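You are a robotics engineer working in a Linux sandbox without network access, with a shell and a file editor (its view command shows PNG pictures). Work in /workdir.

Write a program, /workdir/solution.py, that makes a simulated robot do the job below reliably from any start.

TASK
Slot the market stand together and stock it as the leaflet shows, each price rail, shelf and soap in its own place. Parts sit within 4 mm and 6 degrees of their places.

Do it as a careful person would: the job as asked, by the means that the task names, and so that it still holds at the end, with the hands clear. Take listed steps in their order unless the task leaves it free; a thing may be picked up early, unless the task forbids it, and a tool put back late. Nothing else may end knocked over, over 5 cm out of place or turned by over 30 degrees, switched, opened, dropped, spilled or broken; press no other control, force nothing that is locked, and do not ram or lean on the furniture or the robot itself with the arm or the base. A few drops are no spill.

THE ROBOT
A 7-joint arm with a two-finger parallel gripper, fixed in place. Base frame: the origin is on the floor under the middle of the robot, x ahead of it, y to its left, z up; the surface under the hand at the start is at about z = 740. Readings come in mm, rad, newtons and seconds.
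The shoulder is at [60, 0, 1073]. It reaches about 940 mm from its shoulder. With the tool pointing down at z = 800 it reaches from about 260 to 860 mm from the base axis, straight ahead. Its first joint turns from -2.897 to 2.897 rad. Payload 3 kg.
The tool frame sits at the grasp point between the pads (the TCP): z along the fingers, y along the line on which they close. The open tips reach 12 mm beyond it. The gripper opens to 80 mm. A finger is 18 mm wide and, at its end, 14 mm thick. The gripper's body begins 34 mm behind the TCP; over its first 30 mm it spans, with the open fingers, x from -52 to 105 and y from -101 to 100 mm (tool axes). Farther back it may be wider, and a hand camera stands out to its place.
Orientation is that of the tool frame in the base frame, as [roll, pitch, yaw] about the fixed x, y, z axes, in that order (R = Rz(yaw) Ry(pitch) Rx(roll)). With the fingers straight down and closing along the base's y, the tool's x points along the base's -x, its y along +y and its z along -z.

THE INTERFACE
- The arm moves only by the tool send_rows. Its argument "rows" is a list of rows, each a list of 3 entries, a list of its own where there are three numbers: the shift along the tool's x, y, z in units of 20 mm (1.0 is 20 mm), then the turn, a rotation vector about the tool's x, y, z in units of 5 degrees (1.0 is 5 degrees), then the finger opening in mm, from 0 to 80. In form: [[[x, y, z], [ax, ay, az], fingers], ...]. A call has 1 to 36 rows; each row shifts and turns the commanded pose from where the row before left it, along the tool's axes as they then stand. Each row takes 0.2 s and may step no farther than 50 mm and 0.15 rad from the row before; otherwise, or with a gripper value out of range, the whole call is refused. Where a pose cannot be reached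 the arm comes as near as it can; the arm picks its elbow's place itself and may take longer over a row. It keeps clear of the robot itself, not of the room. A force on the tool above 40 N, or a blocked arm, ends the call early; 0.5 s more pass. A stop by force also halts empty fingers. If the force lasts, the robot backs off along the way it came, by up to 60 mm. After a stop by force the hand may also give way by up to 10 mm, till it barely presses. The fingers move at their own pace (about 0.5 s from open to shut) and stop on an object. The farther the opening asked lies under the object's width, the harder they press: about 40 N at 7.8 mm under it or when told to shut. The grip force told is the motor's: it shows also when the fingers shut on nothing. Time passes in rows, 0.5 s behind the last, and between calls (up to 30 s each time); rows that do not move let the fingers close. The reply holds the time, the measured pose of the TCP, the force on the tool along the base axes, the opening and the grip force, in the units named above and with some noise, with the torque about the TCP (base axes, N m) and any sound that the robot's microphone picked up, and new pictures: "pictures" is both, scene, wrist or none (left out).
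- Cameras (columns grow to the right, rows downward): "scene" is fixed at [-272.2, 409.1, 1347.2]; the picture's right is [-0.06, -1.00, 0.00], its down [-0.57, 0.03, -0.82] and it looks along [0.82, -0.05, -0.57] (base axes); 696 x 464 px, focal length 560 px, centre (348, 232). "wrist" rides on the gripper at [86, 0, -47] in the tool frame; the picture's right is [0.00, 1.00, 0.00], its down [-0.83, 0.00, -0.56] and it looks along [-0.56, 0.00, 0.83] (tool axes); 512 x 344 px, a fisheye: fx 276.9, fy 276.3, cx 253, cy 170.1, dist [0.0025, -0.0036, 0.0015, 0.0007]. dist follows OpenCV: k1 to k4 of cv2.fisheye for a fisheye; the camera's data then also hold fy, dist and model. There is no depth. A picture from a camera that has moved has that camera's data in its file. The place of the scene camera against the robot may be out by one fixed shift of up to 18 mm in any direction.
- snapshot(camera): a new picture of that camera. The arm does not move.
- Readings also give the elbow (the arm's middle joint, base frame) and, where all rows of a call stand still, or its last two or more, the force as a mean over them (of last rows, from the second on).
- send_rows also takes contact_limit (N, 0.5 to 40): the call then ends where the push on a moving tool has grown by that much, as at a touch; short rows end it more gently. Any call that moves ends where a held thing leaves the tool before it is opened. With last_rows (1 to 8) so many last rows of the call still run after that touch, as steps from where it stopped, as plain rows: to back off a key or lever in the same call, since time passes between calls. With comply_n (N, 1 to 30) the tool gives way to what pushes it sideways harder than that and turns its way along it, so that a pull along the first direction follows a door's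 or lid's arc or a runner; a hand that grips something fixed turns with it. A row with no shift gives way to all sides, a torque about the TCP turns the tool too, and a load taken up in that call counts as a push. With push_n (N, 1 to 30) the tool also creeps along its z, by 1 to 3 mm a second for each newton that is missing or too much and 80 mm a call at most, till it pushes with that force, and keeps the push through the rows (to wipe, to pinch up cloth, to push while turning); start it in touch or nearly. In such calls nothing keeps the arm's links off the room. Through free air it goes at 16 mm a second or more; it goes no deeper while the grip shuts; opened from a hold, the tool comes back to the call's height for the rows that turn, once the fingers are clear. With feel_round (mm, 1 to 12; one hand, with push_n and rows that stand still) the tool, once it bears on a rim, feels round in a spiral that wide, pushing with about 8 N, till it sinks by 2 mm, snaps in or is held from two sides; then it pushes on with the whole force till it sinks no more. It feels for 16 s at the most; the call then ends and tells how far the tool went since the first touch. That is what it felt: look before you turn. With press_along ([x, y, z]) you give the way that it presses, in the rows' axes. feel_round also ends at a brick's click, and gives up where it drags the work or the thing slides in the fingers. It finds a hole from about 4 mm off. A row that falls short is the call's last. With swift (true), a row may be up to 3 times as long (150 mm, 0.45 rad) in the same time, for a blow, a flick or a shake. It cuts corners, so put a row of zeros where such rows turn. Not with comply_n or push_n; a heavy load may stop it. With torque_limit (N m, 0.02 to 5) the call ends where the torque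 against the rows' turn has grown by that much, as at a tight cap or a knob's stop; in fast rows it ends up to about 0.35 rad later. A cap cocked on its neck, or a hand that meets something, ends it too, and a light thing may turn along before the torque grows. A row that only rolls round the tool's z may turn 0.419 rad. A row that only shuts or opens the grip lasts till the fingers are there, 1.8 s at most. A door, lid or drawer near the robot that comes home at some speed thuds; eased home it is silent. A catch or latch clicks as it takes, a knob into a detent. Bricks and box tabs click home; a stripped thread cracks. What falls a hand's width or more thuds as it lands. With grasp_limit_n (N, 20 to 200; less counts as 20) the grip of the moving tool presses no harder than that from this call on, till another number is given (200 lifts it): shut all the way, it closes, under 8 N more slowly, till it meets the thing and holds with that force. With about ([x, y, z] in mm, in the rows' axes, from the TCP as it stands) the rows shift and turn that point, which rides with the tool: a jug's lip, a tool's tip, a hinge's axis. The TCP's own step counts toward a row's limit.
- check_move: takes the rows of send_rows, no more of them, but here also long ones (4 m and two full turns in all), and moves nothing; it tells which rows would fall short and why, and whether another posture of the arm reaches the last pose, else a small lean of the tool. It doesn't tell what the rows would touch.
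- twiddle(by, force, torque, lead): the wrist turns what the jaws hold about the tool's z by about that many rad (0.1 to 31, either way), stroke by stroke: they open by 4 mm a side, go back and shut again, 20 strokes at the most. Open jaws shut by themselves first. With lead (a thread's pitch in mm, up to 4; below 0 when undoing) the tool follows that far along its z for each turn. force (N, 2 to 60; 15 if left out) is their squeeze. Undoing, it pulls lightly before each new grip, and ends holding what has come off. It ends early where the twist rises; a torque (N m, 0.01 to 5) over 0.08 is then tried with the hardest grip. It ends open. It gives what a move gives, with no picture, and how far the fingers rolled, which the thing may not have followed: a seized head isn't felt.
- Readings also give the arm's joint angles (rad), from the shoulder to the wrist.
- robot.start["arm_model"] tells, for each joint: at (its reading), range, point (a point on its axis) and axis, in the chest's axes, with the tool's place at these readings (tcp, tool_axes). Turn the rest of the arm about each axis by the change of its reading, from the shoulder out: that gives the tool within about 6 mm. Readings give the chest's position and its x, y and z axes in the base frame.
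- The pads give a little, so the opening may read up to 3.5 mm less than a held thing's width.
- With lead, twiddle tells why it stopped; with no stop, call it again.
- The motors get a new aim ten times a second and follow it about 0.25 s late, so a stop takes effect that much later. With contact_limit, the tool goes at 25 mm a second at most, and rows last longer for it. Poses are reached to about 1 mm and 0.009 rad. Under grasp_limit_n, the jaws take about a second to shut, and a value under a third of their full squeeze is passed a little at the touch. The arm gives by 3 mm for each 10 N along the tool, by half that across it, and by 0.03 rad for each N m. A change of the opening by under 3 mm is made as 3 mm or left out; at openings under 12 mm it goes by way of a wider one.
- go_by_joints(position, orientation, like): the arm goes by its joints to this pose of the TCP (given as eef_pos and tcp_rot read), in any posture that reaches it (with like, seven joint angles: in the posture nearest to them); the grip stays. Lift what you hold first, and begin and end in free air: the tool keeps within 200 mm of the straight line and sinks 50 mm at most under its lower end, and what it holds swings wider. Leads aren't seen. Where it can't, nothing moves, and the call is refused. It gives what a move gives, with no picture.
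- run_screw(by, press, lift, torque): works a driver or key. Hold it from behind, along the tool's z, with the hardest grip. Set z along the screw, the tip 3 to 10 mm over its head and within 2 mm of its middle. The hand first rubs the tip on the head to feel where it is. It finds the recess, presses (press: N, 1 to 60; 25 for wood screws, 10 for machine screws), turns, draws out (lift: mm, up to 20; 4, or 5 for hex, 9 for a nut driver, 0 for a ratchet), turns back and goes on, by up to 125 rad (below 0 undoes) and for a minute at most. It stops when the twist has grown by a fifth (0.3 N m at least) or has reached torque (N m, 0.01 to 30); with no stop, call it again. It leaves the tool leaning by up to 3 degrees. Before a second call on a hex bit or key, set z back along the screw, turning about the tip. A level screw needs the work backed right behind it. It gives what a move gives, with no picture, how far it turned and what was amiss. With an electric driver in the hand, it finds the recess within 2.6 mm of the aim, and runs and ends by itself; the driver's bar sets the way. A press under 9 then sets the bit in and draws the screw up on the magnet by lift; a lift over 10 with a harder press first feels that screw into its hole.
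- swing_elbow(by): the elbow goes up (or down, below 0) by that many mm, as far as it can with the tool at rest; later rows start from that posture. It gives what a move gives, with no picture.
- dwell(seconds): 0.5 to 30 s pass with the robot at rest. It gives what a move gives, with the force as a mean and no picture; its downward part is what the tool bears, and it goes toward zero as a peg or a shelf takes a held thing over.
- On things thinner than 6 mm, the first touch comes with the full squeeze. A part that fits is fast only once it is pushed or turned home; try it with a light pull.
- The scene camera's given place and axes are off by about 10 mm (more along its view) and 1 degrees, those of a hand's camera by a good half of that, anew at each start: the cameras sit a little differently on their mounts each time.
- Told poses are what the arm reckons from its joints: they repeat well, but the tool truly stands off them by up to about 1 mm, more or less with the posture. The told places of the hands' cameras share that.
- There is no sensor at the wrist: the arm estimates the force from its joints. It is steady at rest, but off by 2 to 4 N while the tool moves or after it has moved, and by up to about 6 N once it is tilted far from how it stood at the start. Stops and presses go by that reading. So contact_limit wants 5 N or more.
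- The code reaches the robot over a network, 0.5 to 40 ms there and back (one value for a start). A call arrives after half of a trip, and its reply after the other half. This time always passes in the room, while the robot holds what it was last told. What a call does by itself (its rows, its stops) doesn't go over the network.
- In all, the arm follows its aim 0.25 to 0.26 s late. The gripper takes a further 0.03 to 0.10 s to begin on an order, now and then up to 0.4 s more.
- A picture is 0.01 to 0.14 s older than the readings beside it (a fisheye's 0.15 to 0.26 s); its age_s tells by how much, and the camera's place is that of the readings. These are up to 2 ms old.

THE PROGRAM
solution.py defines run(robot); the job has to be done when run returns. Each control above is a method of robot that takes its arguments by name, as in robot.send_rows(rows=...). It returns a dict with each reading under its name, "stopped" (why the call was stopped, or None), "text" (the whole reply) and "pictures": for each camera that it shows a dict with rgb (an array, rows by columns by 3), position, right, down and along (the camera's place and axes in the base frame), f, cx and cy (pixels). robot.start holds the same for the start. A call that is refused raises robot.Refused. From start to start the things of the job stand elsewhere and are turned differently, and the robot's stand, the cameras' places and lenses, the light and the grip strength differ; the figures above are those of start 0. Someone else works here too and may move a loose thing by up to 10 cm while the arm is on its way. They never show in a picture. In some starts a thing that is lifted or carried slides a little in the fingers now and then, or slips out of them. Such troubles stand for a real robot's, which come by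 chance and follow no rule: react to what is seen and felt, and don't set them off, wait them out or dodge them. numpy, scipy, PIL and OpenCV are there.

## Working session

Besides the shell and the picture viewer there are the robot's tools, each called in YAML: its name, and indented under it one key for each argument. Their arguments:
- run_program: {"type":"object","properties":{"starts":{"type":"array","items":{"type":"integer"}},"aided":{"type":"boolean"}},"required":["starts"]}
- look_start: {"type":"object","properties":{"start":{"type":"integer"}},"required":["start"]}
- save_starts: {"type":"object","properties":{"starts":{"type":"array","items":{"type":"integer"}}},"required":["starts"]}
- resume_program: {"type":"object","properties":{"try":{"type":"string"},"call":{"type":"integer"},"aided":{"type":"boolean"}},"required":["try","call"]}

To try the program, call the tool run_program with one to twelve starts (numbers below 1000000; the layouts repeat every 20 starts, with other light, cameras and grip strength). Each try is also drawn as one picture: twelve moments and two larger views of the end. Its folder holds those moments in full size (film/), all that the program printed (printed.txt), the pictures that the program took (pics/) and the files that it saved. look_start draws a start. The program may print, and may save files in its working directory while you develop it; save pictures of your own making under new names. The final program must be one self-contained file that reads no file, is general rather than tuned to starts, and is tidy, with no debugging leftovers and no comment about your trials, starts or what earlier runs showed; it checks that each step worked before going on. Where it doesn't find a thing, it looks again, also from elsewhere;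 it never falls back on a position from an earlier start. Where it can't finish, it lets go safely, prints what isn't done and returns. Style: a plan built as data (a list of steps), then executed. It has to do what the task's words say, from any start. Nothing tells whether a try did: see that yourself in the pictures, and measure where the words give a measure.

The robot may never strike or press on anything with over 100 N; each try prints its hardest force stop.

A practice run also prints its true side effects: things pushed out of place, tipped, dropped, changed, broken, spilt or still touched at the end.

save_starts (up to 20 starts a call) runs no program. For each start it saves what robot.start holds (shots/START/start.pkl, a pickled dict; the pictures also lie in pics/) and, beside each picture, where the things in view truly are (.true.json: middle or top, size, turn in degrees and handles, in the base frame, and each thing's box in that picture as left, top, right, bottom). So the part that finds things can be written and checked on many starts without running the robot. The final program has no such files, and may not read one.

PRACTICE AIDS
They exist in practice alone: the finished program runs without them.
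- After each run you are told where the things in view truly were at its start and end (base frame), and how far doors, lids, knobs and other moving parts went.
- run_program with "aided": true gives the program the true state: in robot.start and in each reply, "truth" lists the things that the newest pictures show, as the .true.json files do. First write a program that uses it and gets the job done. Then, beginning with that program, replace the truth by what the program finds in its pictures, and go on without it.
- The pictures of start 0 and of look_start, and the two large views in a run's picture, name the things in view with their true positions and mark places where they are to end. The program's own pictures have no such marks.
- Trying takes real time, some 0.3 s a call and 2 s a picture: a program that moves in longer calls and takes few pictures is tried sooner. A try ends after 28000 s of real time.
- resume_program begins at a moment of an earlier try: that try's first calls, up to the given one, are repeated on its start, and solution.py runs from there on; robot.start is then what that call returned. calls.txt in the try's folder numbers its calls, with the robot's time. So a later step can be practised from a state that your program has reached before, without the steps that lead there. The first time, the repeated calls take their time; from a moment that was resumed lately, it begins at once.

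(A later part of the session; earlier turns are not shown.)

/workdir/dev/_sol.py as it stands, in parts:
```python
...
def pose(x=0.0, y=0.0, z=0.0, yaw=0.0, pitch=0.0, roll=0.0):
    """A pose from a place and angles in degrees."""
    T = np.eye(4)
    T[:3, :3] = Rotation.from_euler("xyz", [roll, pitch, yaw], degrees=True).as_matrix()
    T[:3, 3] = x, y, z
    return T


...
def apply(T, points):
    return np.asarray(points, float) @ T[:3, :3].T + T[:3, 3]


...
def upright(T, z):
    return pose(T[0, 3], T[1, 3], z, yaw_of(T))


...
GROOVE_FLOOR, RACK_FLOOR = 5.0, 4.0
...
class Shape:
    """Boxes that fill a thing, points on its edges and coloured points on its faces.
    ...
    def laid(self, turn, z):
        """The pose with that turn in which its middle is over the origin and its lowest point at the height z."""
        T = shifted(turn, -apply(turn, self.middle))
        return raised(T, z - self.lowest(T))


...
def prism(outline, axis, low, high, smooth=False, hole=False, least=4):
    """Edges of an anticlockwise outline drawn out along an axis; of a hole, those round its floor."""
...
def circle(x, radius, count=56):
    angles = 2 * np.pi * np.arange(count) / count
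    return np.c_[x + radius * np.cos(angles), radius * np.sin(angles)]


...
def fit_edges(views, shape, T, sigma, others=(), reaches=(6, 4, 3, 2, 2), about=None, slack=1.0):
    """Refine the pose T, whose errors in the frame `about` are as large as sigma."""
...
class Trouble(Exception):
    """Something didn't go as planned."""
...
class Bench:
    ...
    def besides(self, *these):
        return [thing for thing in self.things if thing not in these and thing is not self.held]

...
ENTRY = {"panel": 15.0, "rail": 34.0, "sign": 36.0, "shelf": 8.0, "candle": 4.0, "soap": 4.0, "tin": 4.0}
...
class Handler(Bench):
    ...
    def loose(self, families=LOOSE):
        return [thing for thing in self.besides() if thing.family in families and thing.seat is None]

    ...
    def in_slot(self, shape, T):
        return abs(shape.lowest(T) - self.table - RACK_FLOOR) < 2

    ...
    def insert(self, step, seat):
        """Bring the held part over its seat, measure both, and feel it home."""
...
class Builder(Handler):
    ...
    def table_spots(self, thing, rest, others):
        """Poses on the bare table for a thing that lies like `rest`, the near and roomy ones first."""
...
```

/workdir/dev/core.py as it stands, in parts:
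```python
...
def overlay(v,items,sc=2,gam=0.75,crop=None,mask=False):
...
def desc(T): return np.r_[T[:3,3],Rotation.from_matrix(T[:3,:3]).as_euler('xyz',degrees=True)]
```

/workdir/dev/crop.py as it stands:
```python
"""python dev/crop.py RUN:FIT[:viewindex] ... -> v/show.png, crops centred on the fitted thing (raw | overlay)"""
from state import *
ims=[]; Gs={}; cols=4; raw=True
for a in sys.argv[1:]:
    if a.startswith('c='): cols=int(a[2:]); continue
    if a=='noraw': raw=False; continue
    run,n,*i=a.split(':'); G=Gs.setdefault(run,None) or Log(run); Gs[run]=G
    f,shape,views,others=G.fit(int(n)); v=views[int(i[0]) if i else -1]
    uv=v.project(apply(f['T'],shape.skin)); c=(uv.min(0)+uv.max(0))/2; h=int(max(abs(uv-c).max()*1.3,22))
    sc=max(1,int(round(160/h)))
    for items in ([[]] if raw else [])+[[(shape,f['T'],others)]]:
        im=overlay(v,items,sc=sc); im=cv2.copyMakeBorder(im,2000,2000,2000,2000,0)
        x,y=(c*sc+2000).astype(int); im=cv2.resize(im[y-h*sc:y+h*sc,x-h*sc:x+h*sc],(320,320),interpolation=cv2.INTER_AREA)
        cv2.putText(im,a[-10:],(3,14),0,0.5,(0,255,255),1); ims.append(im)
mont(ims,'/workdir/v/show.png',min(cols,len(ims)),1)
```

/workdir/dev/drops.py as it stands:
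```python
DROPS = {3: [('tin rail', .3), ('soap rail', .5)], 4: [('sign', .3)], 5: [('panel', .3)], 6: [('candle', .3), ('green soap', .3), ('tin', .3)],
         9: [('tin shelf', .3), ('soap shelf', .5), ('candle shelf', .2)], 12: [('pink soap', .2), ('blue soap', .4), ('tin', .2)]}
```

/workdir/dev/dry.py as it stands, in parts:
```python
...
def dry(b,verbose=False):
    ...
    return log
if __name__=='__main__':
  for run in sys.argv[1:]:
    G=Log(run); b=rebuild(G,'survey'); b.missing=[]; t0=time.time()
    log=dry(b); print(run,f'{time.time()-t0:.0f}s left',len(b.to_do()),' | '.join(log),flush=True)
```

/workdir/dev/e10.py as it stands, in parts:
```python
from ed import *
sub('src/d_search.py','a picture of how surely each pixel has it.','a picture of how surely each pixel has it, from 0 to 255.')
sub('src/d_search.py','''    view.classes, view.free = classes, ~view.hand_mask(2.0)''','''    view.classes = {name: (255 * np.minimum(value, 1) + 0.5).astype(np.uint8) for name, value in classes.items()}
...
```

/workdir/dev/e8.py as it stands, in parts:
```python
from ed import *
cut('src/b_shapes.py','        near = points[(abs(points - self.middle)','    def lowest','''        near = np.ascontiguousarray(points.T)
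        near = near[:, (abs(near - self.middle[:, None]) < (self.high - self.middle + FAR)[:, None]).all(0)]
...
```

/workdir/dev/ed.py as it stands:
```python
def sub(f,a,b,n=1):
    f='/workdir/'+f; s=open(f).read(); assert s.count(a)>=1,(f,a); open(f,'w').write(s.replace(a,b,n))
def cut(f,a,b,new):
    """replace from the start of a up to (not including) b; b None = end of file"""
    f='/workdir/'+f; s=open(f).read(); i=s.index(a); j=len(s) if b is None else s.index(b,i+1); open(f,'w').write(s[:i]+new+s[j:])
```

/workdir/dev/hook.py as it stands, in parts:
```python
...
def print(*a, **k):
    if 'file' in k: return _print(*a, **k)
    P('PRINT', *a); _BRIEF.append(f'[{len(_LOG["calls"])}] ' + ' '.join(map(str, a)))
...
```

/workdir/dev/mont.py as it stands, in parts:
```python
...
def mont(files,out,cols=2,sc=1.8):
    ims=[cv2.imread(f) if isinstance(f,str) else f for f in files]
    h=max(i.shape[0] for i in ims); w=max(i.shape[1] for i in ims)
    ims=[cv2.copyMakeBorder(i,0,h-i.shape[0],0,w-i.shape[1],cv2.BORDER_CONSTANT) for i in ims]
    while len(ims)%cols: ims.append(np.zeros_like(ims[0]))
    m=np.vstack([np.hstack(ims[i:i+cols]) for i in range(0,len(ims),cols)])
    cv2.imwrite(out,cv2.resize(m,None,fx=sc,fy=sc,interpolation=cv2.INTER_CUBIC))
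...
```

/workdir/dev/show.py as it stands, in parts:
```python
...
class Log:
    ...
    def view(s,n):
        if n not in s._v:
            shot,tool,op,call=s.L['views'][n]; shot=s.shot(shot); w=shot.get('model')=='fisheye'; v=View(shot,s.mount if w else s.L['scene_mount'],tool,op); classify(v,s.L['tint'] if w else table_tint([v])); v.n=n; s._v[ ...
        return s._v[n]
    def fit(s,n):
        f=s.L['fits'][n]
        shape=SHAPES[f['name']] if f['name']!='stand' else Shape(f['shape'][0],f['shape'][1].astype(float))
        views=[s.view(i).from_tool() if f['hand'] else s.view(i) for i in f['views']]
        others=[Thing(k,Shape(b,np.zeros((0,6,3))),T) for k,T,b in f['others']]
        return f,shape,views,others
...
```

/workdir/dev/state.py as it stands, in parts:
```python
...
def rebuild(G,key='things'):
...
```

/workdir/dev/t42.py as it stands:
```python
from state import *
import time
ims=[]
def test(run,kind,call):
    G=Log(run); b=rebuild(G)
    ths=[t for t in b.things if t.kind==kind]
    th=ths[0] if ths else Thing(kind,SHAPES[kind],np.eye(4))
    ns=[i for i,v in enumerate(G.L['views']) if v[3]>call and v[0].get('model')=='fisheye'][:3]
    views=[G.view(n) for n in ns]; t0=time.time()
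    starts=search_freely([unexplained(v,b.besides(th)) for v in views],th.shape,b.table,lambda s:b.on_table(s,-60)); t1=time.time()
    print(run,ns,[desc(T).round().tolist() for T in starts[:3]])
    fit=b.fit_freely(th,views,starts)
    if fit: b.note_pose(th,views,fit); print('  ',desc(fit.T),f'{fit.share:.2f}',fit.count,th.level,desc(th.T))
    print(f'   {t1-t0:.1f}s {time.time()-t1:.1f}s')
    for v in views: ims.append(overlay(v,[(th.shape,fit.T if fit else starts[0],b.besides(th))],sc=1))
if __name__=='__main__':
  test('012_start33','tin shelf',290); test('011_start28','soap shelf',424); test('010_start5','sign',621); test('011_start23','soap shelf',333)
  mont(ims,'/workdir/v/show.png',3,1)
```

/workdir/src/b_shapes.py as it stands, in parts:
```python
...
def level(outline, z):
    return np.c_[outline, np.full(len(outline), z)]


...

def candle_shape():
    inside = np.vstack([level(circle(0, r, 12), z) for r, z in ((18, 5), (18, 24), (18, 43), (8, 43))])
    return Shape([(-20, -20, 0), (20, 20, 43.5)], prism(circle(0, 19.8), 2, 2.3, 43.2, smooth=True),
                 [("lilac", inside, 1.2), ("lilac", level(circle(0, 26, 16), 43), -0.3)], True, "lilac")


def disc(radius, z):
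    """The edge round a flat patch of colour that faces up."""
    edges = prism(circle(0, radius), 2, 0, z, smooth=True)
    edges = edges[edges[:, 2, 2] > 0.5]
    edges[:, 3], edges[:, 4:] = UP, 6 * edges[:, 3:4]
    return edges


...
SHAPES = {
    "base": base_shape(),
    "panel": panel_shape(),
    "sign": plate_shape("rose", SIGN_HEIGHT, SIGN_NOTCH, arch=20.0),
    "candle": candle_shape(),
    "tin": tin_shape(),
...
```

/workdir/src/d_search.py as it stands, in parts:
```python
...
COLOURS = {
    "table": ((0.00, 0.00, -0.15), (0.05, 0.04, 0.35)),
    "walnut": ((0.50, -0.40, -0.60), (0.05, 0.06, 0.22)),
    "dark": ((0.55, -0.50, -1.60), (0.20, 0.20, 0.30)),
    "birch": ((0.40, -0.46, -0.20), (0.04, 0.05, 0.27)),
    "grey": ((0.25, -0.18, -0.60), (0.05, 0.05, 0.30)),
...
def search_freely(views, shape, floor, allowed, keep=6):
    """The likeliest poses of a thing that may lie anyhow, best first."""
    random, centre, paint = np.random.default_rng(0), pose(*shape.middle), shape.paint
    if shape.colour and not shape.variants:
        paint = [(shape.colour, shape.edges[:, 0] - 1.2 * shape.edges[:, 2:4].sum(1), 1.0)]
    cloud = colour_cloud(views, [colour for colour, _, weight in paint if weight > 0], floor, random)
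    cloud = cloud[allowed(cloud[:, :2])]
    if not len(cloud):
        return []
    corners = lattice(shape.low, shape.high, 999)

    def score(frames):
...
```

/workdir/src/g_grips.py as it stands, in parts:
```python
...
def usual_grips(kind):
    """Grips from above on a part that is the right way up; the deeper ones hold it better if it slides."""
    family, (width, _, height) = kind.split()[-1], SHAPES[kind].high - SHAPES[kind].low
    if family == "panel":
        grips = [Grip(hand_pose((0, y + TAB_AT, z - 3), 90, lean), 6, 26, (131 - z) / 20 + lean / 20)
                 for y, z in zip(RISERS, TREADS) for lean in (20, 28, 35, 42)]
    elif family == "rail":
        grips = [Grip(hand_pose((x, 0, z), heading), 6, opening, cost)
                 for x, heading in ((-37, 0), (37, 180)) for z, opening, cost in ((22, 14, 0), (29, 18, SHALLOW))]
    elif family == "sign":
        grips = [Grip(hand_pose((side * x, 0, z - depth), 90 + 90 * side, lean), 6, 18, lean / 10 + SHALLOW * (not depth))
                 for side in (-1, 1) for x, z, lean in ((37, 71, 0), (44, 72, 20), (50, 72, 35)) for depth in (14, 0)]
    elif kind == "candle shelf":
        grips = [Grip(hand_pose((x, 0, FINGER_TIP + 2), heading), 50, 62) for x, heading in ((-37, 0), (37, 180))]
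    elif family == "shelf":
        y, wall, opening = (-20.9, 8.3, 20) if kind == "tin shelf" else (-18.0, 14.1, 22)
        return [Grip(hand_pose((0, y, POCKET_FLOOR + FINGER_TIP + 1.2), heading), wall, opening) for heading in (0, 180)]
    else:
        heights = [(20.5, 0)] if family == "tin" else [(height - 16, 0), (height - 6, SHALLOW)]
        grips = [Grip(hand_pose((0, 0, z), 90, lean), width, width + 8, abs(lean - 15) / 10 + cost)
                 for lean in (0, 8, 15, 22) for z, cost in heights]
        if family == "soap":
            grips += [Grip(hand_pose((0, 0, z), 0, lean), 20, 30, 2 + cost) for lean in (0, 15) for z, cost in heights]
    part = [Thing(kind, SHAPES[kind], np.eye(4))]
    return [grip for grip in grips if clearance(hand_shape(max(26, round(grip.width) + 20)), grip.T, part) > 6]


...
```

```bash
cd /workdir/dev; grep -n "fit#.*candle " ../runs/014_start40/trace.txt | grep -v -e shelf -e rail | cut -c1-170 | head -30
```

```text
10:[38 88s]  fit#1 candle  [v8,v9,v10] share 0.92 n 292 moved [-0.1  0.  -0.2 -0.1 -0.2  0.3]
11:[38 88s]  fit#2 candle  [v8,v9,v10] share 0.93 n 294 moved [ 0.  -0.  -0.  -0.1 -0.1 -2.5]
12:[38 88s]  fit#3 candle  [v8,v9,v10] share 0.93 n 295 moved [ 0.   0.  -0.1  0.1  0.1  1.7]
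13:[47 104s]  fit#4 candle  [v11,v12,v13] share 0.97 n 308 moved [ 0.  -0.  -0.   0.1 -0.  -3.6]
14:[47 104s]  fit#5 candle  [v11,v12,v13] share 0.96 n 307 moved [-0.  -0.  -0.1  0.1  0.1  1.5]
15:[47 104s]  fit#6 candle  [v11,v12,v13] share 0.56 n 181 moved [-0.2 -0.1 -0.1  0.1  2.8  1.3]
25:[52 115s]     fit#7 candle  [v14] share 0.59 n 33 moved [-1.2  0.1 -0.  -0.  -0.   0. ]
27:[64 137s]      fit#8 candle  [v15,v16,v17] share 0.95 n 300 moved [-0.  -0.   0.   0.  -0.1 -8. ]
28:[64 137s]      fit#9 candle  [v15,v16,v17] share 0.95 n 300 moved [-0.  -0.1 -0.  -0.1  0.2  3.3]
29:[64 137s]      fit#10 candle  [v15,v16,v17] share 0.95 n 299 moved [ 0.  -0.  -0.1  0.   0.  -2.2]
30:[73 191s]      fit#11 candle  [v18,v19,v20] share 0.96 n 306 moved [-0.   0.  -0.   0.   0.  -0.5]
31:[73 191s]      fit#12 candle  [v18,v19,v20] share 0.95 n 304 moved [ 0.  -0.   0.  -0.  -0.  -0.3]
32:[73 191s]      fit#13 candle  [v18,v19,v20] share 0.56 n 180 moved [ 0.1 -0.1 -0.1  0.1 -1.5  0.6]
44:[79 211s]     fit#14 candle  [v21] share 0.62 n 35 moved [ 0.1 -0.4 -0.1 -0.   0.   1.4]
46:[91 235s]      fit#15 candle  [v22,v23,v24] share 0.93 n 297 moved [-0.   0.   0.   0.  -0.  -0.3]
47:[91 235s]      fit#16 candle  [v22,v23,v24] share 0.93 n 296 moved [-0.  -0.  -0.  -0.   0.  -0.4]
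48:[91 235s]      fit#17 candle  [v22,v23,v24] share 0.92 n 293 moved [-0.  -0.   0.  -0.  -0.  -0.7]
49:[100 256s]      fit#18 candle  [v25,v26,v27] share 0.93 n 299 moved [-0.  -0.   0.  -0.   0.   0.4]
50:[100 256s]      fit#19 candle  [v25,v26,v27] share 0.93 n 297 moved [-0.   0.1  0.   0.1 -0.   0.8]
51:[100 256s]      fit#20 candle  [v25,v26,v27] share 0.59 n 189 moved [ 1.7  0.3  0.7  0.3 -3.5 51.2]
322:[512 943s]   fit#100 candle  [v99] share 0.92 n 98 moved [-1.5 -0.7  0.3 -0.  -0.1 -1.2]
323:[515 947s]   fit#101 candle  [v99,v100] share 0.85 n 180 moved [-0.1 -0.1  0.2  0.1  0.  -1.4]
327:[528 967s]   fit#102 candle HELD [v101,v102] share 0.93 n 92 moved [ 0.2 -0.  -0.3 -0.  -1.7  0. ]
329:[532 971s]   fit#104 candle HELD [v103,v104] share 0.95 n 94 moved [ 0.   0.1 -0.3 -0.   0.1  0. ]
348:[556 1008s]   fit#108 candle  [v106,v107,v108] share 0.93 n 227 moved [ 0.  -0.  -0.   0.  -0.1  0.1]
349:[556 1008s]   fit#109 candle  [v106,v107,v108] share 0.93 n 227 moved [-0.  -0.  -0.1 -0.1  0.1 -0. ]
350:[556 1008s]   fit#110 candle  [v106,v107,v108] share 0.93 n 228 moved [-0.1 -0.  -0.1  0.  -0.1  0.1]
351:[565 1024s]   fit#111 candle  [v109,v110,v111] share 0.87 n 93 moved [-0.  -0.   0.   0.  -0.   0.2]
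352:[565 1024s]   fit#112 candle  [v109,v110,v111] share 0.86 n 92 moved [-0.  -0.   0.   0.2 -0.   0.2]
353:[565 1024s]   fit#113 candle  [v109,v110,v111] share 0.67 n 71 moved [ 0.   2.3  1.6  0.2  0.6 -0.7]
```

```bash
cd /workdir/dev; sed -i 's/((22, 14, 0), (29, 18, SHALLOW))/((24, 14, 0), (29, 18, SHALLOW))/' ../src/g_grips.py; python dry.py 014_start33 014_start39; sed -n 16,26p ../runs/014_start40/trace.txt | cut -c1-200;  sed -n 52,66p ../runs/014_start40/trace.txt | cut -c1-200; python crop.py 014_start40:7 014_start40:14 014_start40:101 014_start40:4
```

```text
014_start33 9s left 0 ppa128 | ppa128 | ASIDE sign(6,L20,r696)[ 804.  429.  760.    0.    0. -116.] | tra24 | sra24 | cra24 | tsh17 | ssh17 | csh14 | ssi58 | cca27 | cca27 | gso30 | pso40 | bso40 | tti20 | tti20 | tti20
014_start39 8s left 0 DRAG base 17 | ppa128 | ppa128 | ASIDE sign(6,L20,r676)[ 776.  458.  760.    0.    0. -128.] | tra24 | sra24 | cra24 | tsh17 | DRAG soap shelf 81 | ssh17 | csh14 | ssi58 | cca27 | cca27 | gso30 | pso40 | bso40 | tti20 | tti20 | tti20
[47 104s] attempt panel
[47 104s]  missing []
[47 104s]  place_base
[47 104s]  set_aside candle
[47 104s]   shift candle 4 grips []
[47 104s]    -> shift False
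[47 104s]   shift candle 116 grips []
[47 104s]    take candle 14.4 grip[  0.   0.  32.   0.  30. 180.] [801.4 438.9 740.4  -0.   -0.1  24.3]->[210.  495.  740.6   0.    0.  -60. ]
[47 104s]     straighten_arm
[52 115s]     fit#7 candle  [v14] share 0.59 n 33 moved [-1.2  0.1 -0.  -0.  -0.   0. ]
[52 115s]     find_again candle
[100 256s] PRINT panel: the candle isn't where it was
[100 256s] recover
[101 263s] attempt panel
[101 263s]  missing []
[101 263s]  place_base
[101 263s]  set_aside candle
[101 263s]   shift candle 4 grips []
[101 263s]    -> shift False
[101 263s]   shift candle 116 grips []
[101 263s]    -> shift False
[101 263s]   -> set_aside False
[101 263s]  take panel 5.5 grip[  0.  39. 128.   0. -28.  90.] [782.  270.  745.5  -0.2   0.5 -60.5]->[537.5 460.4 745.9  -0.    0.  -45. ]
[101 263s]   straighten_arm
[106 276s]   fit#21 panel  [v28] share 0.91 n 219 moved [-0.3 -0.2 -0.  -0.1 -0.   0.2]
[109 279s]   fit#22 panel  [v28,v29] share 0.91 n 404 moved [ 0.4  0.  -0.1 -0.1 -0.  -0.1]
```

View /workdir/v/show.png

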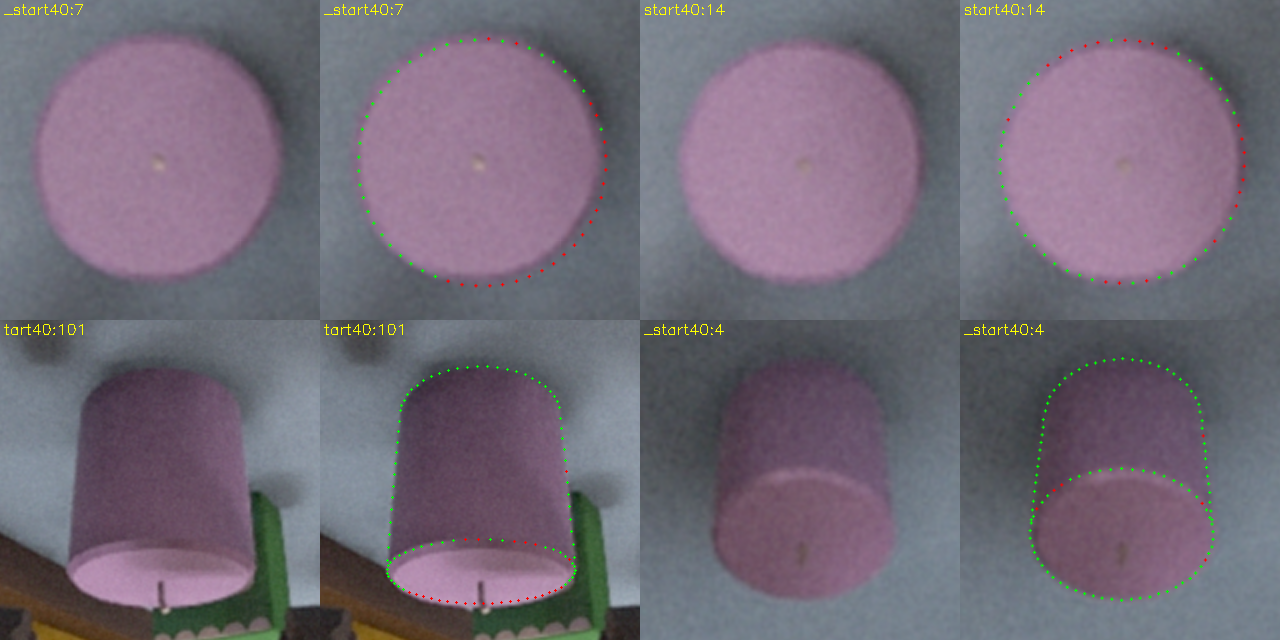

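```bash
cd /workdir/dev; cat > t44.py <<'EOF'
from state import *
def cs(r,z):
    e=prism(circle(0,19.8),2,2.3,43.2,smooth=True); top=e[:,2,2]>.5
    e[top,0]=e[top,0]*[r/19.8,r/19.8,0]+[0,0,z]
    return Shape([(-20,-20,0),(20,20,43.5)],e,colour='lilac')
V=[cs(19.8,43.2),cs(19.0,43.5),cs(18.8,43.8),cs(19.2,43.8),cs(20.0,42.6)]
for run in ('014_start40','014_start39','014_start33'):
    G=Log(run)
    for n,f in enumerate(G.L['fits']):
        if f['name']=='candle' and len(f['views'])<3:
            f,shape,views,others=G.fit(n)
            out=[]
            for s in V:
                r=fit_edges(views,s,f['T'],f['sigma'],others,about=f['k']['about']); out.append(f'{r.share:.2f}/{r.merit:.0f}/{np.linalg.norm(apply(r.T,s.middle)-apply(f["T"],s.middle)):.1f}')
            print(run[-2:],n,f['hand'],f"{f['share']:.2f}",*out)
EOF
python t44.py
```

```text
40 7 False 0.59 0.43/-11/1.0 0.80/30/1.2 0.75/25/1.2 0.73/20/1.3 0.54/-1/0.2
40 14 False 0.62 0.62/11/0.0 0.75/24/0.6 0.75/22/0.5 0.77/25/0.6 0.59/7/0.1
40 100 False 0.92 0.91/71/0.2 0.79/46/1.5 0.90/66/0.9 0.73/32/0.4 0.89/66/0.5
40 101 False 0.85 0.85/106/0.1 0.79/84/1.0 0.88/126/0.7 0.75/71/0.5 0.81/98/0.5
40 102 True 0.93 0.92/40/0.1 0.95/42/0.5 0.93/37/1.0 0.96/42/1.0 0.83/34/1.2
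40 104 True 0.95 0.95/49/0.0 0.91/43/0.3 0.88/38/0.7 0.88/38/0.8 0.96/48/1.0
39 80 False 0.89 0.90/69/0.1 0.79/52/1.8 0.91/74/1.1 0.87/59/1.3 0.92/73/0.5
39 81 False 0.81 0.78/93/0.1 0.78/94/1.2 0.86/128/0.8 0.80/89/0.8 0.81/107/0.4
39 82 True 0.86 0.81/12/0.7 0.81/12/0.7 0.81/12/0.7 0.81/12/0.7 0.86/15/0.1
39 84 True 0.96 1.00/27/0.5 1.00/26/0.4 1.00/26/0.5 1.00/26/0.5 0.97/26/1.2
39 88 False 0.96 0.92/68/0.2 0.75/37/1.6 0.81/52/1.2 0.74/38/0.9 0.89/68/0.6
39 89 False 0.77 0.82/94/0.4 0.84/103/1.0 0.87/124/0.7 0.78/82/0.6 0.77/86/0.4
39 90 True 0.95 0.94/21/0.1 0.94/21/0.1 0.94/21/0.1 0.94/21/0.1 0.94/21/0.1
39 92 True 1.00 1.00/36/0.1 1.00/34/0.3 1.00/34/0.3 1.00/34/0.3 0.98/38/0.6
33 84 False 0.94 0.96/80/0.2 0.80/45/1.0 0.84/54/0.8 0.76/41/0.4 0.94/78/0.5
33 85 False 0.83 0.83/102/0.2 0.75/71/0.6 0.86/109/0.5 0.73/70/0.3 0.85/108/0.4
33 86 True 0.91 0.93/45/0.2 0.92/42/0.4 0.90/41/0.7 0.90/40/0.7 0.90/38/0.6
33 88 True 0.97 0.97/52/0.5 0.96/48/0.1 0.93/42/0.5 0.91/42/0.5 0.98/53/1.1
33 92 False 0.89 0.91/70/0.2 0.79/50/1.6 0.88/68/1.1 0.72/34/0.7 0.92/75/0.5
33 93 False 0.77 0.77/83/0.1 0.78/84/1.1 0.92/143/0.8 0.73/64/0.7 0.82/105/0.5
33 94 True 0.89 0.85/39/0.7 0.80/29/2.0 0.86/35/1.6 0.86/35/1.4 0.92/46/1.0
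33 96 True 0.88 0.88/41/0.1 0.88/39/0.3 0.87/38/0.4 0.86/32/1.1 0.93/47/0.6
```

```bash
cd /workdir/dev; cat > e13.py <<'EOF'
from ed import *
cut('src/b_shapes.py','def candle_shape','def disc','''def candle_shape():
    """The outer or the inner edge of its bevelled top shows, as the light falls."""
    box, variants = [(-20, -20, 0), (20, 20, 43.5)], []
    for radius, z in ((20.0, 42.6), (18.8, 43.8)):
        edges = prism(circle(0, 19.8), 2, 2.3, 43.2, smooth=True)
        edges[edges[:, 2, 2] > 0.5, 0] = level(np.roll(circle(0, radius, 112), -1, 0)[::2], z)
        variants.append(Shape(box, edges, colour="lilac"))
    inside = np.vstack([level(circle(0, r, 12), z) for r, z in ((18, 5), (18, 24), (18, 43), (8, 43))])
    return Shape(box, variants[0].edges, [("lilac", inside, 1.2), ("lilac", level(circle(0, 26, 16), 43), -0.3)],
                 True, "lilac", tuple(variants))


''')
sub('src/d_search.py','if shape.colour and not shape.variants:','if shape.colour in COLOURS:')
EOF
python e13.py; python - <<'EOF'
import sys; sys.path.insert(0,'/workdir/dev')
from core import *
e=prism(circle(0,19.8),2,2.3,43.2,smooth=True); print(e[e[:,2,2]>.5,0][:3], SHAPES['candle'].edges[e[:,2,2]>.5,0][:3])
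from t42 import *
test('014_start44','tin shelf',373); test('014_start49','tin shelf',281)
mont(ims,'/workdir/v/show.png',3,1)
EOF
```

```text
[[19.74  1.11 43.2 ]
 [19.49  3.31 43.2 ]
 [19.    5.47 43.2 ]] [[19.97  1.12 42.6 ]
 [19.72  3.35 42.6 ]
 [19.22  5.54 42.6 ]]
014_start44 [69, 70, 71] [[-59.0, 571.0, 865.0, 87.0, -13.0, -44.0], [-11.0, 526.0, 909.0, 80.0, -77.0, -34.0], [304.0, 100.0, 776.0, 165.0, 5.0, 114.0]]
   [  -9.2   516.74  872.15  -20.62   87.25 -150.63] 0.60 136 False [  -9.2   516.74  872.15  -20.62   87.25 -150.63]
   1.1s 1.8s
014_start49 [51, 52, 53] [[272.0, 536.0, 776.0, -91.0, 6.0, 131.0], [342.0, 100.0, 877.0, 139.0, 85.0, -100.0], [380.0, 8.0, 798.0, 178.0, 2.0, 113.0]]
   [ 341.16  149.09  874.36 -172.94    4.2   135.55] 0.77 85 False [ 341.16  149.09  874.36 -172.94    4.2   135.55]
   1.2s 2.5s
```

View /workdir/v/show.png

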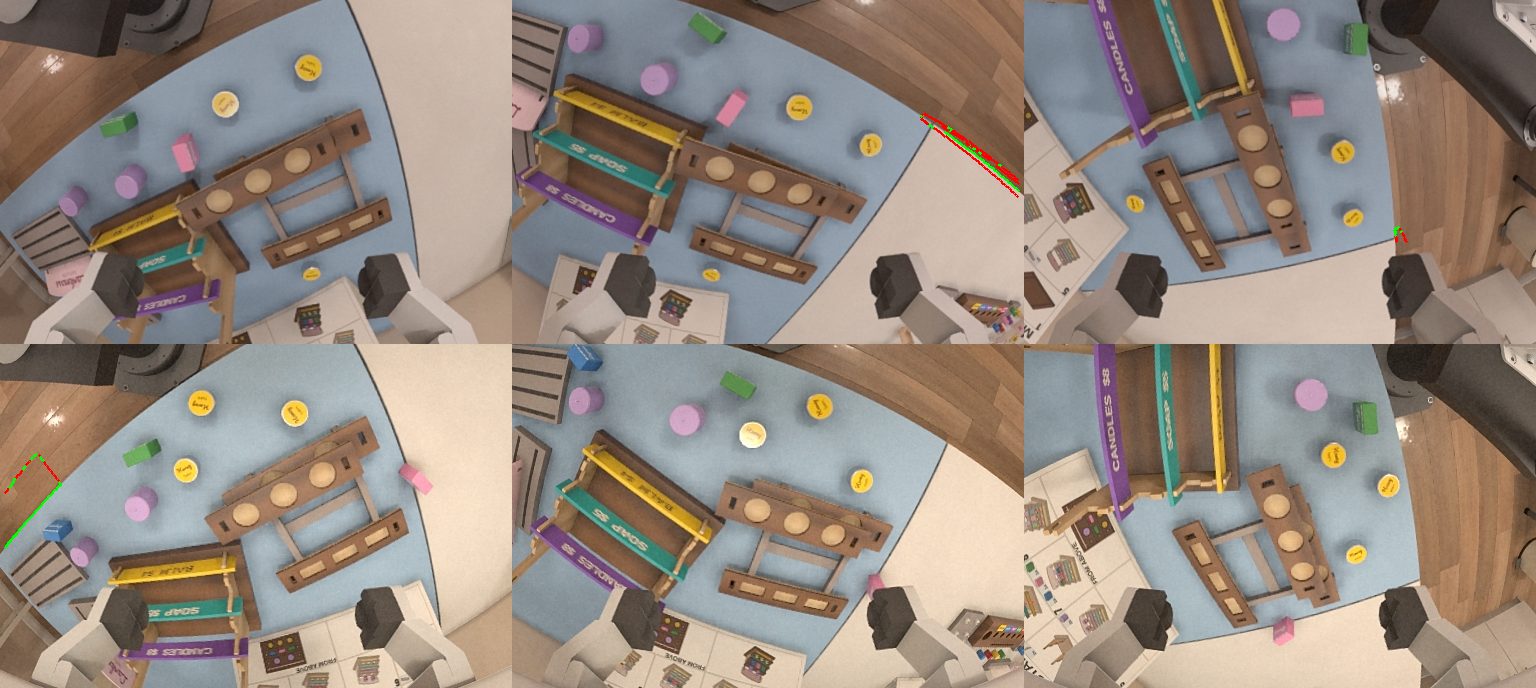

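```bash
cd /workdir/dev; grep -n -e INJECT -e PRINT -e "take " ../runs/014_start52/trace.txt | cut -c1-190 | tail -22; grep -n "fit#.* soap " ../runs/014_start52/trace.txt | grep -v -e shelf -e rail -e HELD | cut -c1-130 | head -50;  grep -n -e INJECT -e PRINT ../runs/014_start46/trace.txt | cut -c1-150
```

```text
328:[690 1133s]  take blue soap 11.2 grip[ 0.  0. 40.  0. -0. 90.] [515.3 207.1 740.7  -0.    0.  -44.9]->[577.1 332.3 841.2   0.    0.  -39.5]
347:[730 1191s]  take tin 7.1 grip[  0.   0.  20.   0. -15.  90.] [ 93.  481.5 740.8   0.   -0.  105. ]->[451.2 368.1 801.2   0.    0.  -39.4]
354:[747 1222s]   INJECT ('tin', 0.2) 6 35
356:[749 1228s] PRINT tin: it has slipped out of the fingers
369:[799 1339s] PRINT tin: the tin is nowhere to be seen
391:[845 1459s] PRINT tin: the tin is nowhere to be seen
394:[846 1463s]  take tin 8.4 grip[  0.   0.  20.   0. -22.  90.] [279.  253.3 740.8  -0.   -0.   75. ]->[451.2 368.1 801.2   0.    0.  -24.4]
413:[886 1527s]  take tin 7.7 grip[  0.   0.  20.   0. -15.  90.] [212.3 354.5 740.8   0.    0.  105. ]->[497.3 330.3 801.2   0.    0.  -39.4]
423:[917 1585s] PRINT tin: the tin isn't where it was
426:[918 1589s]  take tin 7.6 grip[  0.   0.  20.   0. -15.  90.] [264.  324.7 741.1  -0.   -0.   73.6]->[497.3 330.3 801.2   0.    0.  -39.4]
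464:[1003 1731s] PRINT tin: the tin is nowhere to be seen
486:[1049 1818s] PRINT tin: the tin is nowhere to be seen
508:[1095 1901s] PRINT tin: the tin is nowhere to be seen
530:[1141 1987s] PRINT tin: the tin is nowhere to be seen
552:[1187 2075s] PRINT tin: the tin is nowhere to be seen
574:[1233 2160s] PRINT tin: the tin is nowhere to be seen
596:[1279 2248s] PRINT tin: the tin is nowhere to be seen
618:[1325 2334s] PRINT tin: the tin is nowhere to be seen
640:[1371 2420s] PRINT tin: the tin is nowhere to be seen
662:[1417 2509s] PRINT tin: the tin is nowhere to be seen
664:[1418 2513s] PRINT Giving up: the tin can't be put in place
665:[1420 2519s] PRINT Not done: tin (pocket 3 of the lowest shelf)
253:[530 865s]   fit#99 green soap  [v97] share 1.00 n 79 moved [-0.   0.4  0.2 -0.  -0.  -0. ]
254:[533 868s]   fit#100 green soap  [v97,v98] share 0.97 n 153 moved [-0.3 -0.1  0.2  0.1 -0.   0.3]
272:[570 922s]   fit#107 pink soap  [v104] share 0.97 n 77 moved [-0.4  0.   0.2 -0.  -0.  -0.8]
273:[573 926s]   fit#108 pink soap  [v104,v105] share 0.97 n 154 moved [ 0.1 -0.2  0.4  0.  -0.   0.1]
282:[598 965s]   fit#109 pink soap  [v106,v107,v108] share 0.93 n 232 moved [-0. -0. -0.  0.  0. -0.]
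283:[598 965s]   fit#110 pink soap  [v106,v107,v108] share 0.92 n 231 moved [-0.  -0.  -0.1  0.   0.1 -0. ]
284:[598 965s]   fit#111 pink soap  [v106,v107,v108] share 0.92 n 231 moved [ 0.  -0.  -0.1 -0.   0.1 -0. ]
285:[607 984s]   fit#112 pink soap  [v109,v110,v111] share 0.87 n 240 moved [ 0.   0.  -0.1 -0.4  0.  -0.5]
286:[607 984s]   fit#113 pink soap  [v109,v110,v111] share 0.87 n 240 moved [ 0.   0.  -0.  -0.4  0.  -0.5]
287:[607 984s]   fit#114 pink soap  [v109,v110,v111] share 0.58 n 162 moved [-0.2 -0.2  2.5 -1.2 -1.9  0.3]
291:[612 1000s]   fit#115 pink soap  [v112] share 0.99 n 78 moved [-0.9 -0.7  0.1  0.  -0.   0.7]
292:[615 1003s]   fit#116 pink soap  [v112,v113] share 0.99 n 156 moved [ 0.2 -0.1 -0.   0.  -0.  -0.1]
311:[653 1076s]   fit#123 blue soap  [v119] share 0.97 n 77 moved [-0.4  0.3  0.1 -0.  -0.   0.7]
312:[656 1079s]   fit#124 blue soap  [v119,v120] share 0.96 n 152 moved [-0.1  0.2  0.3 -0.  -0.   0.1]
321:[681 1116s]   fit#125 blue soap  [v121,v122,v123] share 0.90 n 268 moved [ 0.  -0.1 -0.2 -0.1 -0.   0.2]
322:[681 1116s]   fit#126 blue soap  [v121,v122,v123] share 0.91 n 269 moved [-0.   0.1 -0.1  0.1 -0.   0. ]
323:[681 1116s]   fit#127 blue soap  [v121,v122,v123] share 0.90 n 268 moved [ 0.1  0.1  0.2  0.2 -0.1 -0.7]
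324:[690 1133s]   fit#128 blue soap  [v124,v125,v126] share 0.93 n 250 moved [ 0. -0.  0. -0.  0. -0.]
325:[690 1133s]   fit#129 blue soap  [v124,v125,v126] share 0.93 n 250 moved [-0. -0. -0. -0.  0. -0.]
326:[690 1133s]   fit#130 blue soap  [v124,v125,v126] share 0.67 n 167 moved [ 0.2 -0.1 -0.  -0.1 -0.5  0.2]
330:[695 1143s]   fit#131 blue soap  [v127] share 0.97 n 77 moved [-0.1 -0.2  0.1 -0.   0.  -0.5]
331:[698 1146s]   fit#132 blue soap  [v127,v128] share 0.97 n 153 moved [-0.1 -0.2  0.2  0.  -0.   0.1]
137:[283 484s] PRINT tin shelf: it has slipped out of the fingers
231:[486 859s]   INJECT ('candle', 0.3) 7 28
234:[488 864s] PRINT candle: it has slipped out of the fingers
249:[538 963s] PRINT candle: the candle is nowhere to be seen
313:[666 1190s] PRINT candle: the pink soap is nowhere to be seen
342:[721 1351s] PRINT candle: the candle is nowhere to be seen
361:[776 1457s] PRINT candle: the candle is nowhere to be seen
380:[829 1551s] PRINT candle: the candle is nowhere to be seen
399:[882 1645s] PRINT candle: the candle is nowhere to be seen
418:[937 1752s] PRINT candle: the candle is nowhere to be seen
437:[990 1846s] PRINT candle: the candle is nowhere to be seen
456:[1045 1941s] PRINT candle: the candle is nowhere to be seen
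475:[1100 2048s] PRINT candle: the candle is nowhere to be seen
494:[1153 2142s] PRINT candle: the candle is nowhere to be seen
495:[1153 2142s] PRINT Giving up: the candle can't be put in place
496:[1155 2149s] PRINT Not done: candle (pocket 2 of the top shelf), green soap (pocket 1 of the middle shelf), pink soap (pocket 2 of the middle shel
```

```bash
cd /workdir/dev; sed -n 285,313p ../runs/014_start46/trace.txt | cut -c1-170; python crop.py noraw c=4 014_start52:112:0 014_start52:112:1 014_start52:112:2 014_start52:100 014_start52:128:0 014_start52:128:1 014_start52:128:2 014_start52:132; cp ../v/show.png ../v/a.png; python - <<'EOF'
from state import *
G=Log('014_start52'); ns=[i for i,v in enumerate(G.L['views']) if v[3]>749 and v[0].get('model')=='fisheye'][:9]; print(ns)
ims=[overlay(G.view(n),[],sc=1) for n in ns[:3]]
mont(ims,'/workdir/v/b.png',3,1)
a=cv2.imread('/workdir/v/a.png'); b=cv2.imread('/workdir/v/b.png'); a=cv2.copyMakeBorder(a,0,0,0,b.shape[1]-a.shape[1],0); cv2.imwrite('/workdir/v/show.png',np.vstack([a,b]))
EOF
```

```text
[604 1066s]      lower [ 480.  135.  740.    0.    0. -100.] 4.0
[609 1074s]       feel TOUCH end-goal [-0.1  0.   5.3] F [-0.3, 0.9, 0.8]
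[609 1074s]       -> lower True
[614 1080s]     -> shift True
[614 1080s]    -> set_aside True
[614 1080s]   -> clear_way True
[614 1080s] attempt candle
[614 1080s]  shift candle 4 grips
[614 1080s]   -> shift False
[614 1080s]  clear_way candle [612.2 314.5 880.4   0.    0.  -46. ] 4 grips
[614 1080s]   set_aside pink soap [hand,hand,hand,hand,arm,arm,arm,arm]
[614 1080s]    shift pink soap 6 grips [hand,hand,hand,hand,arm,arm,arm,arm]
[614 1080s]     take pink soap 7.1 grip[  0.   0.  40.   0. -15.  90.] [323.4 271.3 740.   -0.    0.   33.7]->[195. 525. 740.   0.   0.  60.]
[614 1080s]      straighten_arm
[619 1092s]      fit#110 pink soap  [v115] share 1.00 n 15 moved [ 0.6  0.8  0.  -0.   0.   0.4]
[619 1092s]      find_again pink soap
[630 1110s]       fit#111 pink soap  [v116,v117,v118] share 0.97 n 71 moved [ 0.4 -1.   0.4 -2.  -1.3 -0. ]
[630 1110s]       fit#112 pink soap  [v116,v117,v118] share 1.00 n 37 moved [-0.7 -2.2  0.7 -6.7  1.8  0.9]
[630 1110s]       fit#113 pink soap  [v116,v117,v118] share 1.00 n 37 moved [-0.7 -2.3  0.5 -6.6  1.8  0.9]
[639 1128s]       fit#114 pink soap  [v119,v120,v121] share 1.00 n 49 moved [ 0.2 -0.1  0.1 -0.1 -0.5 -0.1]
[639 1128s]       fit#115 pink soap  [v119,v120,v121] share 1.00 n 46 moved [ 0.1 -1.3  1.  -4.   1.5  2.2]
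[639 1128s]       fit#116 pink soap  [v119,v120,v121] share 0.61 n 62 moved [-0.8  1.8  2.1  2.8  1.8 -1.3]
[657 1164s]       fit#117 pink soap  [v122,v123,v124,v125,v126,v127] share 0.80 n 115 moved [-0.5  2.2 -1.1  6.3  2.3  1.8]
[657 1164s]       fit#118 pink soap  [v122,v123,v124,v125,v126,v127] share 0.96 n 85 moved [ 0.7 -1.  -1.1 -4.1 -3.2  0.9]
[657 1164s]       fit#119 pink soap  [v122,v123,v124,v125,v126,v127] share 0.96 n 55 moved [-0.7 -1.5  0.4 -3.7  1.4  0.9]
[666 1190s]       fit#120 pink soap  [v128,v129,v130] share 0.95 n 39 moved [-0.9 -0.5 -0.  -1.5  2.9 -0.7]
[666 1190s]       fit#121 pink soap  [v128,v129,v130] share 0.97 n 36 moved [-1.  -0.3  0.2 -1.3  2.9 -0.5]
[666 1190s]       fit#122 pink soap  [v128,v129,v130] share 0.72 n 33 moved [-1.3  5.8 -4.2 17.1  3.9 -0.8]
[666 1190s] PRINT candle: the pink soap is nowhere to be seen
[136, 137, 138, 139, 140, 141, 142, 143, 144]
```

View /workdir/v/show.png

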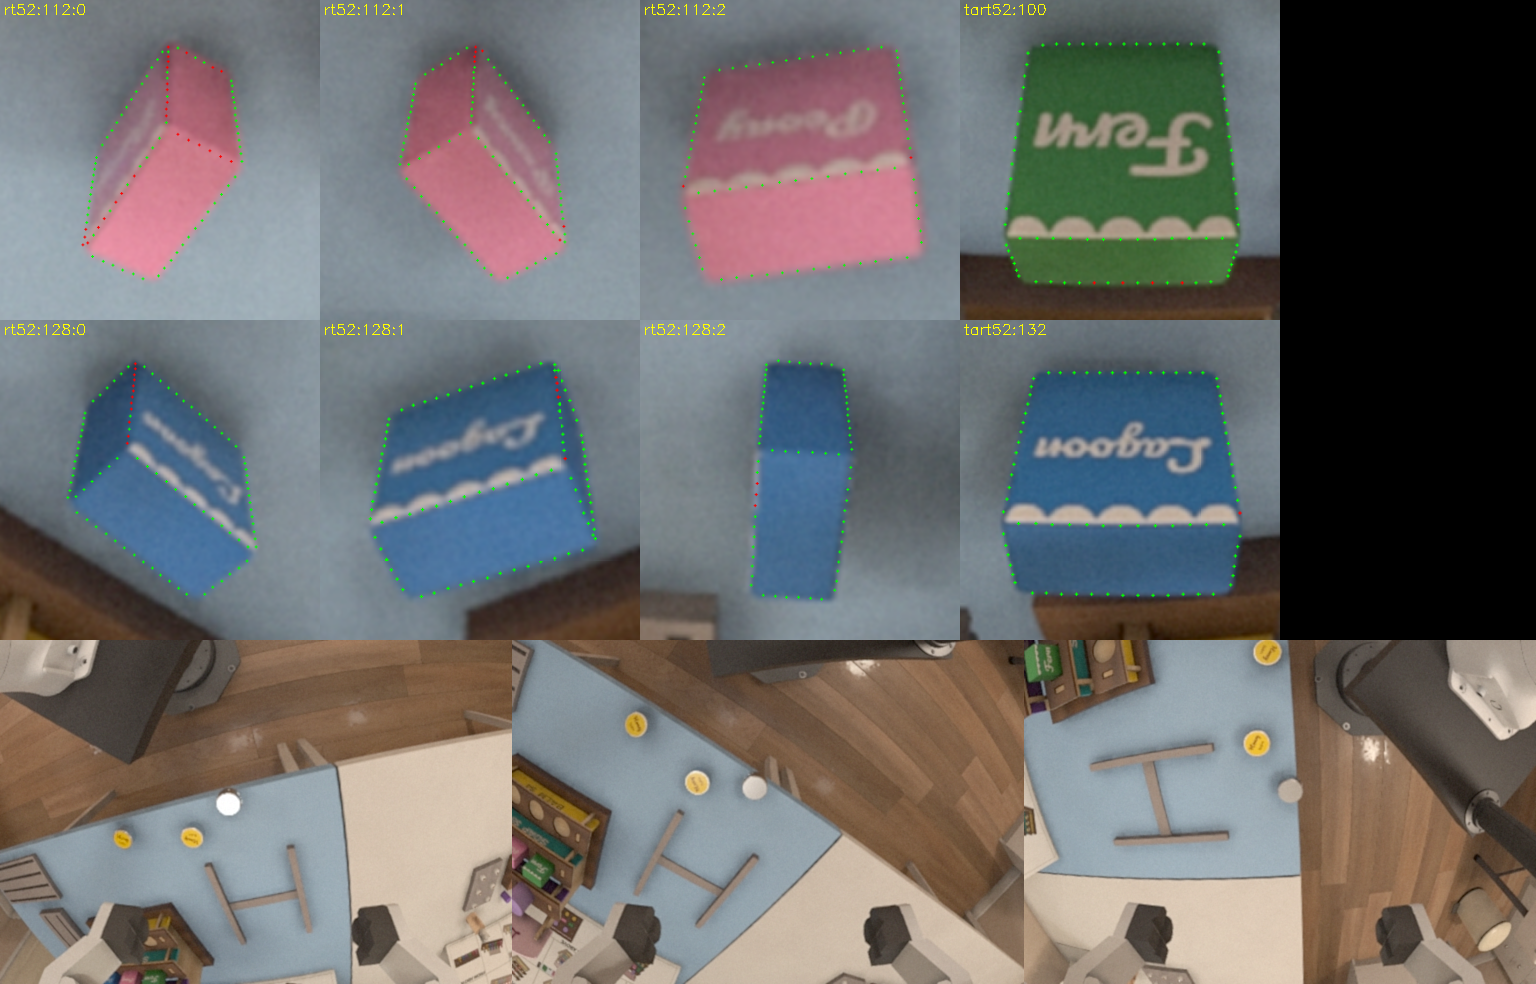

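```bash
cd /workdir/dev; cat > t45.py <<'EOF'
"""Planner matrix: a part lying in some attitude at its turn.  python t45.py RUN"""
from dry import *
def case(run,kind,turn,yaw):
    G=Log(run); b=rebuild(G,'survey'); b.missing=[]
    # play the plan up to the kind
    log=dry.__globals__['dry']
    plan=b.plan; idx=next(i for i,s in enumerate(plan) if s.kind==kind)
    todo=b.to_do; b.to_do=lambda: todo()
    stop=[False]
    att=b.attempt
    class Halt(Exception): pass
    def attempt(step):
        if step is plan[idx] and not stop[0]:
            stop[0]=True; th=next(t for t in b.loose(ENTRY) if t.kind==kind)
            if b.in_slot(th.shape,th.T): b.slots.append(upright(th.T,b.table+RACK_FLOOR)@pose(yaw=90*(kind=='panel')))
            spots=b.table_spots(th,th.shape.laid(turn,b.table),b.besides(th)); th.T=spots[yaw]; stop.append(len(out)); out.append('at '+str(desc(th.T).round()))
        if plan.index(step)>idx: raise Trouble('OK')
        att(step)
    b.attempt=attempt; b.find_again=lambda t:None; out=[]
    t0=time.time(); l=dry(b)
    k=max(i for i,x in enumerate(['ppa']+l) if len(x)<7 and (i<len(l)-1)) if l else 0
    print(run[-2:],kind,desc(turn)[3:].round(),out,f'{time.time()-t0:.0f}s',' | '.join(l[-4:]),flush=True)
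if __name__=='__main__':
  run=sys.argv[1]
  for kind,turn in [('green soap',pose(roll=90)),('green soap',pose(pitch=90)),('green soap',pose(roll=180)),('candle',pose(roll=90)),('tin',pose(roll=90)),('tin',pose(roll=180)),('tin shelf',pose(roll=180)),('soap rail',pose(roll=90)),('sign',pose(roll=90)),('panel',pose(pitch=90))]:
    if len(sys.argv)<3 or sys.argv[2] in kind: case(run,kind,turn,0)
EOF
timeout 560 python t45.py 014_start33
```

```text
33 green soap [90.  0.  0.] ['at [435. 237. 750.  90.  -0. 140.]'] 20s cca27 | ASIDE blue soap(4,L15,r475)[570. 120. 740.   0.   0. -40.] | gso18green soap(33,L45,r444) | FAIL OK
33 green soap [-0. 90.  0.] ['at [432. 255. 760. -40.  90.   0.]'] 20s ssi58 | cca27 | cca27 | FAIL the green soap can't be reached
33 green soap [180.   0.   0.] ['at [330. 360. 786. 180.   0. -40.]'] 10s ssi58 | cca27 | cca27 | FAIL the green soap can't be reached
33 candle [90.  0.  0.] ['at [488. 230. 760.  90.   0.  20.]'] 5s csh14 | ssi58 | cca27 | FAIL OK
33 tin [90.  0.  0.] ['at [143. 564. 758.  90.   0.  40.]'] 8s pso40 | bso40 | tti20 | FAIL OK
33 tin [180.   0.   0.] ['at [150. 555. 763. 180.   0. 160.]'] 8s pso40 | bso40 | tti20 | FAIL OK
33 tin shelf [180.   0.   0.] ['at [ 720.  645.  748. -180.    0.  120.]'] 6s DRAG tin shelf 116 | DRAG tin shelf 116 | DRAG tin shelf 116 | DRAG tin shelf 116
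33 soap rail [90.  0.  0.] ['at [611. 118. 743.  90.  -0. -40.]'] 8s ppa128 | ASIDE sign(6,L20,r696)[ 804.  429.  760.    0.    0. -116.] | tra24 | FAIL the soap rail can't be reached
33 sign [90.  0.  0.] ['at [ 904.  280.  743.   90.    0. -120.]'] 7s csh14 | ASIDE sign(25,L45,r890)[643. 207. 856. 136. -90.   0.] | ssi72 | FAIL OK
33 panel [-0. 90.  0.] ['at [793. 739. 743.  80.  90.   0.]'] 3s ppa128 | FAIL OK/workdir/dev/dry.py:21: UserWarning: Gimbal lock detected. Setting third angle to zero since it is not possible to uniquely determine all angles.
  try: b.attempt(b.to_do()[0])
/workdir/dev/t45.py:26: UserWarning: Gimbal lock detected. Setting third angle to zero since it is not possible to uniquely determine all angles.
  if len(sys.argv)<3 or sys.argv[2] in kind: case(run,kind,turn,0)
/workdir/dev/_sol.py:1879: UserWarning: Gimbal lock detected. Setting third angle to zero since it is not possible to uniquely determine all angles.
  self.set_down(move.end)
```

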